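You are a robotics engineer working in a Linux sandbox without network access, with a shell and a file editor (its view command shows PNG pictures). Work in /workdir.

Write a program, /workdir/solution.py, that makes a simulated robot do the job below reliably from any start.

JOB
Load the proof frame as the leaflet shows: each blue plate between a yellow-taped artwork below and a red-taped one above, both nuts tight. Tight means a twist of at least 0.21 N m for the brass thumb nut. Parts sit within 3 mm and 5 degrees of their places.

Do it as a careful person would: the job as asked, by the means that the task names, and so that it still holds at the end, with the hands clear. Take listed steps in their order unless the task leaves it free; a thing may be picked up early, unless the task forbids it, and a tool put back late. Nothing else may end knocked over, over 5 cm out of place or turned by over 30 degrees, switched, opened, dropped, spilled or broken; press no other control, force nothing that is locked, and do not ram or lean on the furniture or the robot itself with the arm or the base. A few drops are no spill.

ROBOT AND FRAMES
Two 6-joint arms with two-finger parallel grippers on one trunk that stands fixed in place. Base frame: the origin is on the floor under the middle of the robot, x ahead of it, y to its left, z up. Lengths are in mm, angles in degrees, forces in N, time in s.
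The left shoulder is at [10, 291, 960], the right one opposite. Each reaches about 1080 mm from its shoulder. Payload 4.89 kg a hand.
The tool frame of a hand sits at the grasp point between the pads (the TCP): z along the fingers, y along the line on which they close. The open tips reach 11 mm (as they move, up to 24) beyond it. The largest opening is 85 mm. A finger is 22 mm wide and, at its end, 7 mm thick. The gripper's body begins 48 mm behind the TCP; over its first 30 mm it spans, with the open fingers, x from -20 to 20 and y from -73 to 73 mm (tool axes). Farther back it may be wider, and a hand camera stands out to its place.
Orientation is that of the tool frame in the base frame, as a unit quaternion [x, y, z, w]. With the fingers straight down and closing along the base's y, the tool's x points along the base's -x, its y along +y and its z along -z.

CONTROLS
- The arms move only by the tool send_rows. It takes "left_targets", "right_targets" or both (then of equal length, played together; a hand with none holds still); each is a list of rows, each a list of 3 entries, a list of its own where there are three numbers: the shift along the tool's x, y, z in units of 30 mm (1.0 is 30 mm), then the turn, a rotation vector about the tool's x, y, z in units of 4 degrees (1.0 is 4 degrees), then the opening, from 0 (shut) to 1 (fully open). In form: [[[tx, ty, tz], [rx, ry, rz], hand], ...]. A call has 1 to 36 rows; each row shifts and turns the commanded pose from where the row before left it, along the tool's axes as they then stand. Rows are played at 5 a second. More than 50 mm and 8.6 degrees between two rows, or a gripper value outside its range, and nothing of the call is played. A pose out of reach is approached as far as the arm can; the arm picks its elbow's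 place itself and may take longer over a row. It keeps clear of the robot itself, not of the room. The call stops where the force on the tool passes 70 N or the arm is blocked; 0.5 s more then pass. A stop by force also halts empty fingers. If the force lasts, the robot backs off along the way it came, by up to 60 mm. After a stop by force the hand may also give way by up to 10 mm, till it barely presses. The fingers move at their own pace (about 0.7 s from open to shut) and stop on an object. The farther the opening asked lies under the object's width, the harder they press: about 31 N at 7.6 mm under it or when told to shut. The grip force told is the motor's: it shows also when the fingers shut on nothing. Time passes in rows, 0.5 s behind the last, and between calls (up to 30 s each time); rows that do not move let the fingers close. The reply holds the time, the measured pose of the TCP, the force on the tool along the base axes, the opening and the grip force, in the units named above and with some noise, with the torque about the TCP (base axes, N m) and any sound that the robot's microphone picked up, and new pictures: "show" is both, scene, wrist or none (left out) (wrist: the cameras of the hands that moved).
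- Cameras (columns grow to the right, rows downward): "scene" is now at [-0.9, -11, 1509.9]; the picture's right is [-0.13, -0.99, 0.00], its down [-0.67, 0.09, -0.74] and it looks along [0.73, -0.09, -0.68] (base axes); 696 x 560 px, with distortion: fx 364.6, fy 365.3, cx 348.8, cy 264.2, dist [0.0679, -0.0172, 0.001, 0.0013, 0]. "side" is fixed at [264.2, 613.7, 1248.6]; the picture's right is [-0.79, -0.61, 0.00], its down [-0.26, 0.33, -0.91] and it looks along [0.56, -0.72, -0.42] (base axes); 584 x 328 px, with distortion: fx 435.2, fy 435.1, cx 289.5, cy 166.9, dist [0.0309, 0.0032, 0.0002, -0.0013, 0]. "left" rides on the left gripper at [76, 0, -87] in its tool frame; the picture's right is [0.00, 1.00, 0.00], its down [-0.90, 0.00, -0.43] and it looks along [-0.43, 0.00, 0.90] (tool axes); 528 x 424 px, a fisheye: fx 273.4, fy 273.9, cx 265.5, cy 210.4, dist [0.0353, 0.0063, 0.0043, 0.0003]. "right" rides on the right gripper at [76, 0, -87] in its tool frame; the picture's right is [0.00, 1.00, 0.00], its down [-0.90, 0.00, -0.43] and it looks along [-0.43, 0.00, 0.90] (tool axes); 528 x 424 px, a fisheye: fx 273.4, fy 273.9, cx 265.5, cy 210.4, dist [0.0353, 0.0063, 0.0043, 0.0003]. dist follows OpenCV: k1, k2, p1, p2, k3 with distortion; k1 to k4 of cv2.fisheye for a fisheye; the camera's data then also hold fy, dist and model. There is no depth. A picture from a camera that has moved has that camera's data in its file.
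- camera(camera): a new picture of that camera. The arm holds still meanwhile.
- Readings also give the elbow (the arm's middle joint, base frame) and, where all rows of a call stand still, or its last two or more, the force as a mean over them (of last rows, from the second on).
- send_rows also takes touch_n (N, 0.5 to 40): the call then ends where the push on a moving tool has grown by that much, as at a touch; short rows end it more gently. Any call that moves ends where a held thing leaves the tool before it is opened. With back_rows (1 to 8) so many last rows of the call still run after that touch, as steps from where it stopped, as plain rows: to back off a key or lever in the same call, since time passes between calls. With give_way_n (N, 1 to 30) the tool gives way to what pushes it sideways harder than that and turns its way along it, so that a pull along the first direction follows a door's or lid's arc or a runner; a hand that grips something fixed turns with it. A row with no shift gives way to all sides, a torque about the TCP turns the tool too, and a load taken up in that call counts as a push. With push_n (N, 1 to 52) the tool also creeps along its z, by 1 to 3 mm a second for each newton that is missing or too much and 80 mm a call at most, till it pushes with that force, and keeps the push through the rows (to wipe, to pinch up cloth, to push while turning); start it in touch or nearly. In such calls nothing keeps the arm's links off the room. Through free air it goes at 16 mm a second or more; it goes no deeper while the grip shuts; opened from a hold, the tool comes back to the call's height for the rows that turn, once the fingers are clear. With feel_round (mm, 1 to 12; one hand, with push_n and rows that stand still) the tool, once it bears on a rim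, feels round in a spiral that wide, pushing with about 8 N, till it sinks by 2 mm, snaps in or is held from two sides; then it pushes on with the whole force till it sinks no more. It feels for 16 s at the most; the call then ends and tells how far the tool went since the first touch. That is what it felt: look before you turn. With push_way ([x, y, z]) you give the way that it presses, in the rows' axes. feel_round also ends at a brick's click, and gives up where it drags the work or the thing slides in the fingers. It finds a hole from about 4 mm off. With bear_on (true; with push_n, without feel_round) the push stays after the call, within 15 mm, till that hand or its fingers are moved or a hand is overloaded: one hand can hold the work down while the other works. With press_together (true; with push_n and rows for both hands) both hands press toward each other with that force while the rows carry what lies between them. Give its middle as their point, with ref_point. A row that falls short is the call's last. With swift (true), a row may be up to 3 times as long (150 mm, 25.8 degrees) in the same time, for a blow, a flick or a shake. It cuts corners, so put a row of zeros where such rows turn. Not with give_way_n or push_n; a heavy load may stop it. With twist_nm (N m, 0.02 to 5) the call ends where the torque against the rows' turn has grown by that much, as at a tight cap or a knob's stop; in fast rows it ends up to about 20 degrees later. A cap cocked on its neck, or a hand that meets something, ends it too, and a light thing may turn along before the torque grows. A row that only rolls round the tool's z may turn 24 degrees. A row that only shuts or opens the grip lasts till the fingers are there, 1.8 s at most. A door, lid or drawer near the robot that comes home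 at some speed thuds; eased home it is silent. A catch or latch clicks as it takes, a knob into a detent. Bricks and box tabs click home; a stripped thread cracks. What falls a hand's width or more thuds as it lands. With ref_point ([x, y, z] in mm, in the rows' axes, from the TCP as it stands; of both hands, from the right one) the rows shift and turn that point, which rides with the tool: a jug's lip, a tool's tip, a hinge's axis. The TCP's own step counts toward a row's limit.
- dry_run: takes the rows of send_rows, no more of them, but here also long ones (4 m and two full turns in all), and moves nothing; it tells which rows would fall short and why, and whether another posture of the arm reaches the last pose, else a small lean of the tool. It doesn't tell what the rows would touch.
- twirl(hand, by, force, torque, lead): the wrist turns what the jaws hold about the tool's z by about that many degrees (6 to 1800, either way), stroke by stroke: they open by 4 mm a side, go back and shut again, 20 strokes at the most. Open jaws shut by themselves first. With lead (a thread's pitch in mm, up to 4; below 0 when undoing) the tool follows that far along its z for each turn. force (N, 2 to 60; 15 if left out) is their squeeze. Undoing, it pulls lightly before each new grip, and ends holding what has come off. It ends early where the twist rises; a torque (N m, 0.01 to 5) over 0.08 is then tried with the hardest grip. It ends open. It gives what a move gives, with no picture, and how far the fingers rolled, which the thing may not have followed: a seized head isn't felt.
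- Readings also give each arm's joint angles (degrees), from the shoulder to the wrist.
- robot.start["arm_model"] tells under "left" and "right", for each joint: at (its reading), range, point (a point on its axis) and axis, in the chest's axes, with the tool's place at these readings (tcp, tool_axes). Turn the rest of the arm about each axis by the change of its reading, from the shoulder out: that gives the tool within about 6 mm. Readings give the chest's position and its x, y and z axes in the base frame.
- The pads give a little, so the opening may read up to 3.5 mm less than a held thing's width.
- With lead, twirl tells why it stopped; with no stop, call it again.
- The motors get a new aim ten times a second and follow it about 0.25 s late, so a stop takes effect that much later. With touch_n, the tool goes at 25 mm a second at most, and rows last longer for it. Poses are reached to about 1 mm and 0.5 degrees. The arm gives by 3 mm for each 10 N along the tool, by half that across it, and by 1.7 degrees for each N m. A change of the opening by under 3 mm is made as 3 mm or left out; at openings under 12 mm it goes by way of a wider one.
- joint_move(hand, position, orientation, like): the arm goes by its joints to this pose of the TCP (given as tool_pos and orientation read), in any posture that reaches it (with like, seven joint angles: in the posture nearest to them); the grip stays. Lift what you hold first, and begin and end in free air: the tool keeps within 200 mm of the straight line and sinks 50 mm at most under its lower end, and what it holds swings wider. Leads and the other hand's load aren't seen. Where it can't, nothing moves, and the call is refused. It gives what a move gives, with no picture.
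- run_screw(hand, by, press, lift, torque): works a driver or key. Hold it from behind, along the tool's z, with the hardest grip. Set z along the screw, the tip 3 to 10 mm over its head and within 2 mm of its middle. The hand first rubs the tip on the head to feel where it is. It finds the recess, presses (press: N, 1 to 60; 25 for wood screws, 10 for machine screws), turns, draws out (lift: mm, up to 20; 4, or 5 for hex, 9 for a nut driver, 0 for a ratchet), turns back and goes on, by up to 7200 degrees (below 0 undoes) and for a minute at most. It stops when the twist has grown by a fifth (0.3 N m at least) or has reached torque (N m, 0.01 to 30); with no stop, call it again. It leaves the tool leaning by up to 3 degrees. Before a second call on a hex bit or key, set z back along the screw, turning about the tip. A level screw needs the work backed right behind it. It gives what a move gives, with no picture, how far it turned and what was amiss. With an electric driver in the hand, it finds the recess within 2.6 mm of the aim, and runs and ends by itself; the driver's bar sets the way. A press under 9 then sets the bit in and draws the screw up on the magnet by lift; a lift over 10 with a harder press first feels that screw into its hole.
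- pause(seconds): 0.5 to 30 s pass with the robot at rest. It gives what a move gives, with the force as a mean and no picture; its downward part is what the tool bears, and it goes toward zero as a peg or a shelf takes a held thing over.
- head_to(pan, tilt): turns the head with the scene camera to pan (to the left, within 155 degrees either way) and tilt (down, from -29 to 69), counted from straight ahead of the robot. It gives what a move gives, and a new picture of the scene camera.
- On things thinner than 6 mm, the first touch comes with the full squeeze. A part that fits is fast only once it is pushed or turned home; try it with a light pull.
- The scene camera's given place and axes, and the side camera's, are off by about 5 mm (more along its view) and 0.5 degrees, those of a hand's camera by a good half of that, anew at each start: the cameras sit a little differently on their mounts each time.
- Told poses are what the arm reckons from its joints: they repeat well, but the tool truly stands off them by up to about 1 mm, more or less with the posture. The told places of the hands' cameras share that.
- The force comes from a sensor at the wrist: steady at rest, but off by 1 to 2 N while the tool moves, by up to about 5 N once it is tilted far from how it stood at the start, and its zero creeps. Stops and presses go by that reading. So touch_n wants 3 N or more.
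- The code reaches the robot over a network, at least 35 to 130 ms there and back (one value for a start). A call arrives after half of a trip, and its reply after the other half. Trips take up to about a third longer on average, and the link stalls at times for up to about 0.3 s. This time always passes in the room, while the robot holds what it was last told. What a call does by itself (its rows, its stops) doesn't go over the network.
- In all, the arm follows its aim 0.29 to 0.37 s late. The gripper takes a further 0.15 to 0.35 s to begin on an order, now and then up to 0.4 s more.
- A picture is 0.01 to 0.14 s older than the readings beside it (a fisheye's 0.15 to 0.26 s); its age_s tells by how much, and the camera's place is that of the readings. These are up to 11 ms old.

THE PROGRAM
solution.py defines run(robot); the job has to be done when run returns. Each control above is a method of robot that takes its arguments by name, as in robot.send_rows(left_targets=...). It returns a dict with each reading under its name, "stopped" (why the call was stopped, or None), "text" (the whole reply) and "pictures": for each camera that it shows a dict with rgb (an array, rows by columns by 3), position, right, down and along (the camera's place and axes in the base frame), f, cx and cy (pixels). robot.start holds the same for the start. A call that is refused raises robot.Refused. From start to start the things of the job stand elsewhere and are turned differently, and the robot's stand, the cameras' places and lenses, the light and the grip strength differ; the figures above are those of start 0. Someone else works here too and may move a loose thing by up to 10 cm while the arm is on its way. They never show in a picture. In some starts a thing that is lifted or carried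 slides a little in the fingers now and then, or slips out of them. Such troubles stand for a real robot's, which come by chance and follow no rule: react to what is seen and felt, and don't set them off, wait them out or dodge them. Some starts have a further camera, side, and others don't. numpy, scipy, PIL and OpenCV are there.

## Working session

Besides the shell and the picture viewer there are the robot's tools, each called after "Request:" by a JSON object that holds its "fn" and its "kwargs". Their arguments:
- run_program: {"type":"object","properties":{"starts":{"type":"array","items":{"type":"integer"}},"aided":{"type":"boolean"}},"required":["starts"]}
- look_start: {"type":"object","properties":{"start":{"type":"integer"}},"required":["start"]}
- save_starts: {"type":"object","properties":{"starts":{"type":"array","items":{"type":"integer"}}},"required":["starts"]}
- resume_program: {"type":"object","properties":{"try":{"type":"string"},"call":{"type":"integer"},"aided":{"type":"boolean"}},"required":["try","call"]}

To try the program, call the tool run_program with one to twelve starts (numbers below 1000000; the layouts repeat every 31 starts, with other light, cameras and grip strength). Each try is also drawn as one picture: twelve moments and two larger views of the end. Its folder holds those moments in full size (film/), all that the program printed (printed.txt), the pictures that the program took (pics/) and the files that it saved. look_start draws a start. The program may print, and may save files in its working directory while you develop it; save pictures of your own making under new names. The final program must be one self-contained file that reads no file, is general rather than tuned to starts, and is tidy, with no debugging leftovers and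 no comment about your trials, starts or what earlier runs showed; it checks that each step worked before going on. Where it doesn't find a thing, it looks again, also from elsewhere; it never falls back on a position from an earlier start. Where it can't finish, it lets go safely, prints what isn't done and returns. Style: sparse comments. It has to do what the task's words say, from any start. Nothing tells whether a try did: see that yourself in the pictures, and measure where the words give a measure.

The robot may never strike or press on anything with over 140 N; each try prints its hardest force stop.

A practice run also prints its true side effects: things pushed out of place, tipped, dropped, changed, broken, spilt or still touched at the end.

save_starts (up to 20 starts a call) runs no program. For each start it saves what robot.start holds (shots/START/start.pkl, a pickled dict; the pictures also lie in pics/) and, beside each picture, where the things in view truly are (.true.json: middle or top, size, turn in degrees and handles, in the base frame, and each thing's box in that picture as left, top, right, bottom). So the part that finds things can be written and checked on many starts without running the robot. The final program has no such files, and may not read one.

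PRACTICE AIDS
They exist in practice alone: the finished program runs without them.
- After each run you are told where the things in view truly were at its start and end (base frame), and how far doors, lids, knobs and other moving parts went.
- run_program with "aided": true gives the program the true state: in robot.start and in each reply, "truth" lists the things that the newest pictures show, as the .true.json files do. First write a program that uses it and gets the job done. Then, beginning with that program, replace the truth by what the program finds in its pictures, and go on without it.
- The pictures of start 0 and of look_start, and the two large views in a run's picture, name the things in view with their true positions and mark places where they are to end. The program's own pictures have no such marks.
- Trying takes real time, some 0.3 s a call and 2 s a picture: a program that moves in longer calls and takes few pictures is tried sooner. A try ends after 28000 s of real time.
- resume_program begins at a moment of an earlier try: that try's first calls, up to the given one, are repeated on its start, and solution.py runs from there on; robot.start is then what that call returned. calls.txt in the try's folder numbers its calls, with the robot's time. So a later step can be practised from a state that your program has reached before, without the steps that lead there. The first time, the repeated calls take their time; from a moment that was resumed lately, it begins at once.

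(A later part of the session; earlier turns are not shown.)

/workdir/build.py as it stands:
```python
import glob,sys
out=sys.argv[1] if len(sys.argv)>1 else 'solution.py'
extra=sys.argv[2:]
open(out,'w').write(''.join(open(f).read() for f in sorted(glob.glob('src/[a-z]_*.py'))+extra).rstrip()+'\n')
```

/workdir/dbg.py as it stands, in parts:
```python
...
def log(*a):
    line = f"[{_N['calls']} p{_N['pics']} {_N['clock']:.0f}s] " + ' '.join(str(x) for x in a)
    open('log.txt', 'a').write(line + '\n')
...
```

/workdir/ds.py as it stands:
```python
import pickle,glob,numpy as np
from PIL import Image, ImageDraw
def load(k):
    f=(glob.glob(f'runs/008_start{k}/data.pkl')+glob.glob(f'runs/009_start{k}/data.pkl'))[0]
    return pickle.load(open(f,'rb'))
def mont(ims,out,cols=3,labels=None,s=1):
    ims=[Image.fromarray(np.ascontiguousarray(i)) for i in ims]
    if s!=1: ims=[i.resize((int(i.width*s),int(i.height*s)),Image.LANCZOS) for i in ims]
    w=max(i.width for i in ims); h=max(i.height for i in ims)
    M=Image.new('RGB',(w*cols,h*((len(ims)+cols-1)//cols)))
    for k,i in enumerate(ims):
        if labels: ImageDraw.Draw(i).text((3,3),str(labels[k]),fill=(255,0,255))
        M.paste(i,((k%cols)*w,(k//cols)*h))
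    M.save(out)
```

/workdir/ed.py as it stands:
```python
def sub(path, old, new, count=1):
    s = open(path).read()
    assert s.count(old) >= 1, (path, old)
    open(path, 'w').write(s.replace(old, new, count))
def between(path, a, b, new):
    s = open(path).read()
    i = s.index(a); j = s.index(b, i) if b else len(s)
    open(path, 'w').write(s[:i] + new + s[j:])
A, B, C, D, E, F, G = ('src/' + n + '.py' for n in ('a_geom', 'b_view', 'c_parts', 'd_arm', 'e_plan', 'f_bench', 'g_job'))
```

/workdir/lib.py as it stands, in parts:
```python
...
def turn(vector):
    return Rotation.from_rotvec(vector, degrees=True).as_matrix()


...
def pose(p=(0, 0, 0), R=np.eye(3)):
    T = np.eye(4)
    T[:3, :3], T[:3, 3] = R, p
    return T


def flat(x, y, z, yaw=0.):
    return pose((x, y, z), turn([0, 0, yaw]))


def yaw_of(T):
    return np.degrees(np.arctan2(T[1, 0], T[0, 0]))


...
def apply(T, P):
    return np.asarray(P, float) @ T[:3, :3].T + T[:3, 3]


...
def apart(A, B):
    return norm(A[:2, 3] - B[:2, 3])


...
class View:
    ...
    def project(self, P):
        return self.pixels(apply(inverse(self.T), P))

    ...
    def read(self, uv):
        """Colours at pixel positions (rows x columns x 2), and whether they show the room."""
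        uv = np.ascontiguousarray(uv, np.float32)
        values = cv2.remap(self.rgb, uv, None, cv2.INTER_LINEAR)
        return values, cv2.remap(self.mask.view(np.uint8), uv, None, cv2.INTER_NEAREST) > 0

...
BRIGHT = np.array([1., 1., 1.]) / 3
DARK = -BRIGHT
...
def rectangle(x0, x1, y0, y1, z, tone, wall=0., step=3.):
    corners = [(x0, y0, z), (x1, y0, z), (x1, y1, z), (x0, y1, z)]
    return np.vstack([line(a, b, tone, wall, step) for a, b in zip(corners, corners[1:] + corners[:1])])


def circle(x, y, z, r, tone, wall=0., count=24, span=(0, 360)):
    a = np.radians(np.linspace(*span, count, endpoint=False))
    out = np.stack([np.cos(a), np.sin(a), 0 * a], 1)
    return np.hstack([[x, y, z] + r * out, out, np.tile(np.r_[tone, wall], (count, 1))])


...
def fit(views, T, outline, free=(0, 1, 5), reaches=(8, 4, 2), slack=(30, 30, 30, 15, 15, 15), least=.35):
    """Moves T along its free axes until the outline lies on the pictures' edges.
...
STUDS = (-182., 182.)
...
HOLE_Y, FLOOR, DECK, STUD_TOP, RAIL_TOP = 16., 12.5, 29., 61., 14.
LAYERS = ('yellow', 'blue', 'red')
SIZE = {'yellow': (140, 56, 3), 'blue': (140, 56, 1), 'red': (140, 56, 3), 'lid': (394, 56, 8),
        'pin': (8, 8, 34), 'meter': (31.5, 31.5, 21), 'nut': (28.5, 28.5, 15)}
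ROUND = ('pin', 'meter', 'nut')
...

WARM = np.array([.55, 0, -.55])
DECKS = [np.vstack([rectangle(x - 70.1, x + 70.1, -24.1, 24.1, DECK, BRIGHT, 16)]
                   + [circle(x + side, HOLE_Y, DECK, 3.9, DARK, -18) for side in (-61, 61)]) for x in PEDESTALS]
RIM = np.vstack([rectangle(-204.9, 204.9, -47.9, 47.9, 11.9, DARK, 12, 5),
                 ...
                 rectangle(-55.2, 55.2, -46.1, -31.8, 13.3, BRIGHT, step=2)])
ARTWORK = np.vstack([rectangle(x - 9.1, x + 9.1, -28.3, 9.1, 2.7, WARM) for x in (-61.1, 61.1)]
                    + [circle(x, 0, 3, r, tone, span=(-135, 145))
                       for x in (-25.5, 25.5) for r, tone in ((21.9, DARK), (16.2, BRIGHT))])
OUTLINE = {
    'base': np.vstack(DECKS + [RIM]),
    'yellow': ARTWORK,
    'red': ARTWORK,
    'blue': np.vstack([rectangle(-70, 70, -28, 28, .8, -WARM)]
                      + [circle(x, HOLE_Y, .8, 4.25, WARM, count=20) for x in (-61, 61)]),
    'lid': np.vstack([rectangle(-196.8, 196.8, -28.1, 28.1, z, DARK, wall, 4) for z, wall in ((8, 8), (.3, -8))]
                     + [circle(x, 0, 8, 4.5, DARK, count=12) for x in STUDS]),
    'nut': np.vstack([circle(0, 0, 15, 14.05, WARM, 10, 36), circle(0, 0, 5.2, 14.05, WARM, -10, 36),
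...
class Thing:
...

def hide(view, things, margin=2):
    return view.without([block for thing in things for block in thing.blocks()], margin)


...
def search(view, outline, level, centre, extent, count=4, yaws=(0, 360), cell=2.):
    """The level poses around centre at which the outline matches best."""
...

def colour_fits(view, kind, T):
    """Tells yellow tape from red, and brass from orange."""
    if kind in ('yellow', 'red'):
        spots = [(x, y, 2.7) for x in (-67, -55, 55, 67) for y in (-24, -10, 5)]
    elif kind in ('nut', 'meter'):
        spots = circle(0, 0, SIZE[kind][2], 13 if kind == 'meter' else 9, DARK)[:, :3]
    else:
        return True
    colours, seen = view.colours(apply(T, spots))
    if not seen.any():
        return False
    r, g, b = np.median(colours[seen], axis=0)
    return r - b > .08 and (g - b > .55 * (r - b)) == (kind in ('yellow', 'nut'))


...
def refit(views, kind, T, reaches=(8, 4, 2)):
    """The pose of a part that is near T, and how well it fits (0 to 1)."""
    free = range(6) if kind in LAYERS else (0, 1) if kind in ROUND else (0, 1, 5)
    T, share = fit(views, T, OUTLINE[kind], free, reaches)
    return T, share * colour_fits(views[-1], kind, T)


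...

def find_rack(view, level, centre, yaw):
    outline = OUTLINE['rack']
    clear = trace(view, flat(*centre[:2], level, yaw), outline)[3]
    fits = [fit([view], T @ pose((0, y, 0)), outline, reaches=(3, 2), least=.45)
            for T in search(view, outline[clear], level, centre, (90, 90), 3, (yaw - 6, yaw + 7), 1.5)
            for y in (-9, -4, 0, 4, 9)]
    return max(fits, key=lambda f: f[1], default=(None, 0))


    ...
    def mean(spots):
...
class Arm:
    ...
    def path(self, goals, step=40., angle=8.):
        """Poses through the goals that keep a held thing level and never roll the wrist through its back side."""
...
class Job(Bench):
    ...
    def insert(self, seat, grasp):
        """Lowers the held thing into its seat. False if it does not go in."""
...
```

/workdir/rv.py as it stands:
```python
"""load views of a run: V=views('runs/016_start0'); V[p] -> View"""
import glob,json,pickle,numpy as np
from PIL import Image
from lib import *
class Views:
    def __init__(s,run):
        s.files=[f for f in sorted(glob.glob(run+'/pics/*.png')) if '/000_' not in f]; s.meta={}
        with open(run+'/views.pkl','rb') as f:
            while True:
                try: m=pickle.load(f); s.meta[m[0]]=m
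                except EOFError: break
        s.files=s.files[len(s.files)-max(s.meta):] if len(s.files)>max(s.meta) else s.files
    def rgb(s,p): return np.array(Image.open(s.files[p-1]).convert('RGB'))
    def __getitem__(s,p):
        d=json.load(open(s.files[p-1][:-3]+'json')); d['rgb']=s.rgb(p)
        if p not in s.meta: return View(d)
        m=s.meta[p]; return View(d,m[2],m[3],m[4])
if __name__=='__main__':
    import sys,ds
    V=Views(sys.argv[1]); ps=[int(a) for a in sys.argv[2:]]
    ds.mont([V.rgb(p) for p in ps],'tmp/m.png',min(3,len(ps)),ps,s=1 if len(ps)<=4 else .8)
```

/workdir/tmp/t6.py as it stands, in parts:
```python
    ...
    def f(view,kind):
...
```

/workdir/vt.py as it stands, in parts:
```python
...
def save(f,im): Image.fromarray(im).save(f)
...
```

```bash
cd /workdir && python - <<'E'
import sys,re; sys.path.insert(0,'.')
from rv import *
from PIL import Image
import ds
L=[l for l in open('runs/035_start44/log.txt') if 'refit lid' in l]; print(L[0][:120])
p=int(re.search(r' p(\d+)',L[0])[1]); V=Views('runs/035_start44')
m=re.search(r'refit lid \[(.*?)\] y(\S+)',L[0]); T=flat(*map(float,m[1].split()),float(m[2]))
ims=[]
for q in (p-1,p):
    v=V[q]; X,Y=np.meshgrid(np.arange(-210,210,.33),np.arange(40,-40,-.33))
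    c,s=v.read(v.project(apply(T,np.stack([X,Y,0*X+8],-1)))); ims.append(np.clip(c*230,0,255).astype(np.uint8))
a=np.vstack(ims)
b=np.hstack([cv2.resize(Views('runs/'+r).rgb(q)[130:290,80:450],None,fx=1.72,fy=1.72,interpolation=cv2.INTER_CUBIC) for r,q in (('034_start6',82),('034_start14',82))])
w=min(a.shape[1],b.shape[1]); Image.fromarray(np.vstack([a[:,:w],b[:,:w]])).save('tmp/m.png')
E
```

```text
[248 p62 450s]   refit lid [ 940.  -150.9  753.7] y90.0 t0.0 d [-0.7  0.   0. ] [ 0.  0. -0.] 0.95
```

View /workdir/tmp/m.png

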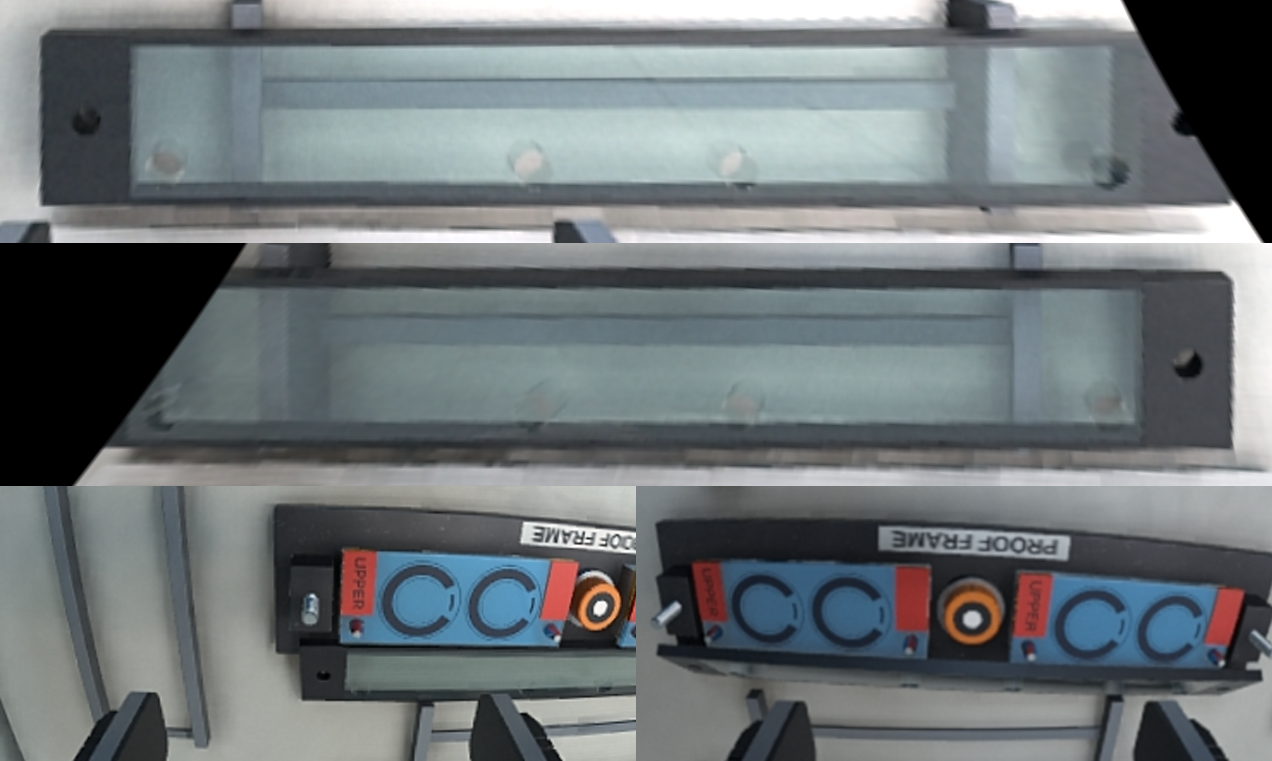

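```bash
cd /workdir && cat > tmp/p1.py <<'E'
from ed import *
sub(C, """ARTWORK = np.vstack([rectangle(x - 9.1, x + 9.1, -28.3, 9.1, 2.7, WARM) for x in (-61.1, 61.1)]
                    + [circle(x, 0, 3, r, tone, span=(-135, 145))
                       for x in (-25.5, 25.5) for r, tone in ((21.9, DARK), (16.2, BRIGHT))])
""", """TAPES = np.vstack([rectangle(x - 9.1, x + 9.1, -28.3, 9.1, 2.7, WARM) for x in (-61.1, 61.1)])
PRINT = np.vstack([circle(x, 0, 3, r, tone, span=(-135, 145))
                   for x in (-25.5, 25.5) for r, tone in ((21.9, DARK), (16.2, BRIGHT))])
""")
sub(C, "WARM = np.array([.55, 0, -.55])\n", "WARM = np.array([.55, 0, -.55])\nGLASS = np.array([-.3, .5, .25])\n")
sub(C, """    'yellow': ARTWORK,
    'red': ARTWORK,""", """    'yellow': np.vstack([TAPES, PRINT]),
    'red': np.vstack([TAPES, PRINT]),""")
sub(C, """                     + [circle(x, 0, 8, 4.5, DARK, count=12) for x in STUDS]),""",
"""                     + [rectangle(-166.7, 166.7, -25, 25, z, GLASS, wall, 6) for z, wall in ((8, -8), (.3, 8))]
                     + [circle(x, 0, 8, 4.5, DARK, count=12) for x in STUDS]),""")
sub(C, """LAYERS = ('yellow', 'blue', 'red')
""", """LAYERS = ('yellow', 'blue', 'red')
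ARTWORKS = ('yellow', 'red')
""")
sub(C, """def hide(view""", """def rolled(kind, roll):
    \"\"\"The pose of a flat part that is turned about its length and rests at height 0.\"\"\"
    _, width, height = SIZE[kind]
    R = turn([roll, 0, 0])
    return pose((0, 0, abs(R[2, 1]) * width / 2 + max(-R[2, 2], 0) * height), R)


def face_up(kind, T):
    return T @ rolled(kind, 180) if T[2, 2] < 0 else T


def hide(view""")
between(C, "def colour_fits", "def find_rack", '''def outline_of(kind, T):
    """An artwork's print does not show from behind."""
    return TAPES if kind in ARTWORKS and T[2, 2] < 0 else OUTLINE[kind]


def colour_fits(view, kind, T):
    """Tells yellow tape from red, and brass from orange."""
    if kind in ARTWORKS:
        spots = [(x, y, 2.7) for x in (-67, -55, 55, 67) for y in (-24, -10, 5)]
    elif kind in ('nut', 'meter'):
        spots = circle(0, 0, SIZE[kind][2], 13 if kind == 'meter' else 9, DARK)[:, :3]
    else:
        return True
    colours, seen = view.colours(apply(T, spots))
    if not seen.any():
        return False
    r, g, b = np.median(colours[seen], axis=0)
    return r - b > .08 and (g - b > .55 * (r - b)) == (kind in ('yellow', 'nut'))


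def share_in_view(view, kind, T):
    return view.colours(apply(T, OUTLINE[kind][:, :3]))[1].mean()


def refit(views, kind, T, reaches=(8, 4, 2)):
    """The pose of a part that is near T, and how well it fits (0 to 1)."""
    outline = outline_of(kind, T)
    T, share = fit(views, T, outline, (0, 1) if kind in ROUND else range(6), reaches, least=.7 if outline is TAPES else .35)
    if outline is TAPES and fit(views, T @ flat(0, 0, 0, 180) @ rolled(kind, 180) @ flat(0, 0, 0, 180), PRINT)[1] > .5:
        share = 0
    return T, share * colour_fits(views[-1], kind, T)


def find(view, kind, level, centre, extent, count=3, least=.6, cell=2., rests=((0, 0),)):
    """The parts of a kind that the picture shows around centre, best first.

    Each of the rests is a height above the level and a roll at which they may lie."""
    yaws = (0, 1) if kind in ROUND else (0, 360) if kind in ARTWORKS else (0, 180)
    starts = []
    for height, roll in rests:
        rest = rolled(kind, roll) if roll else np.eye(4)
        outline = outline_of(kind, rest)
        outline = np.hstack([apply(rest, outline[:, :3]), outline[:, 3:6] @ rest[:3, :3].T, outline[:, 6:]])
        starts += [T @ rest for T in search(view, outline, level + height, centre, extent, count, yaws, cell)]
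    if kind in ('base', 'blue'):
        starts += [T @ flat(0, 0, 0, 180) for T in starts]
    found = []
    for T, share in sorted((refit([view], kind, T, (5, 3, 2)) for T in starts), key=lambda f: -f[1]):
        if share > least and all(apart(T, other) > 12 for other, _ in found):
            found.append((T, share))
    return found


''')
sub(C, "(0, 1) if kind in ROUND else range(6), reaches", "free, reaches")
sub(C, """    outline = outline_of(kind, T)
    T, share = fit""", """    outline = outline_of(kind, T)
    free = (0, 1) if kind in ROUND else (0, 1, 5) if kind in ('base', 'holder') else range(6)
    T, share = fit""")
sub(C, "T @ flat(0, 0, 0, 180) @ rolled(kind, 180) @ flat(0, 0, 0, 180), PRINT)", "T @ rolled(kind, 180) @ flat(0, 0, 0, 180), PRINT)")
E
python tmp/p1.py 2>&1 || (PYTHONPATH=. python tmp/p1.py); python build.py lib.py; cat > tmp/t1.py <<'E'
import sys,re,glob,time; sys.path.insert(0,'.')
from rv import *
np.set_printoptions(precision=1,suppress=True)
d=lambda T,s:f"{T[:3,3]} y{yaw_of(T):.1f} roll{np.degrees(np.arctan2(T[2,1],T[2,2])):.1f} pitch{np.degrees(np.arcsin(T[2,0])):.1f} s{s:.2f}"
for run in sorted(glob.glob('runs/0[23][45]_*')):
    L=[l for l in open(run+'/log.txt') if 'refit lid' in l]
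    if not L: continue
    p=int(re.search(r' p(\d+)',L[0])[1]); V=Views(run)
    m=re.search(r'refit lid \[(.*?)\] y(\S+)',L[0]); T=flat(*map(float,m[1].split()),float(m[2]))
    F,s=refit([V[p-1],V[p]],'lid',T); print(run[5:],(F-T)[:3,3],d(F,s)[-30:],L[0].split()[-1])
E
python tmp/t1.py
```

```text
024_start1 [-1.  -0.2  1.9]  y89.9 roll0.8 pitch-0.4 s0.90 0.96
024_start10 [-0.  -0.3 -0. ]  y90.0 roll-0.2 pitch0.2 s0.69 0.68
024_start11 [-0.1 -0.2  0.1] ] y90.1 roll0.4 pitch0.1 s0.92 0.95
024_start5 [ 0.3  0.  -0.5] y90.0 roll-0.1 pitch-0.0 s0.91 0.96
024_start8 [ 0.1 -0.1 -0.4]  y90.1 roll-0.0 pitch0.1 s0.92 0.96
024_start9 [ 0.1 -0.1 -0.2] ] y90.0 roll0.2 pitch0.1 s0.83 0.79
034_start0 [ 0.4 -0.  -0.8] y89.9 roll-0.2 pitch-0.1 s0.91 0.94
034_start14 [-0.1  0.3  0.2]  y89.9 roll0.1 pitch-0.2 s0.92 0.96
034_start15 [-0.1 -0.2  0. ]  y90.1 roll-0.1 pitch0.2 s0.88 0.94
034_start6 [-0.5 -0.1  0.8]  y90.0 roll0.3 pitch-0.0 s0.92 0.92
035_start33 [ 0.6 -0.2 -1.1]  y90.0 roll-0.6 pitch0.1 s0.90 0.94
035_start44 [ 0.1 -0.1 -0.2] ] y90.0 roll0.0 pitch0.1 s0.93 0.95
035_start5 [ 0.1  0.1 -0.1]  y89.9 roll0.1 pitch-0.1 s0.90 0.96
```

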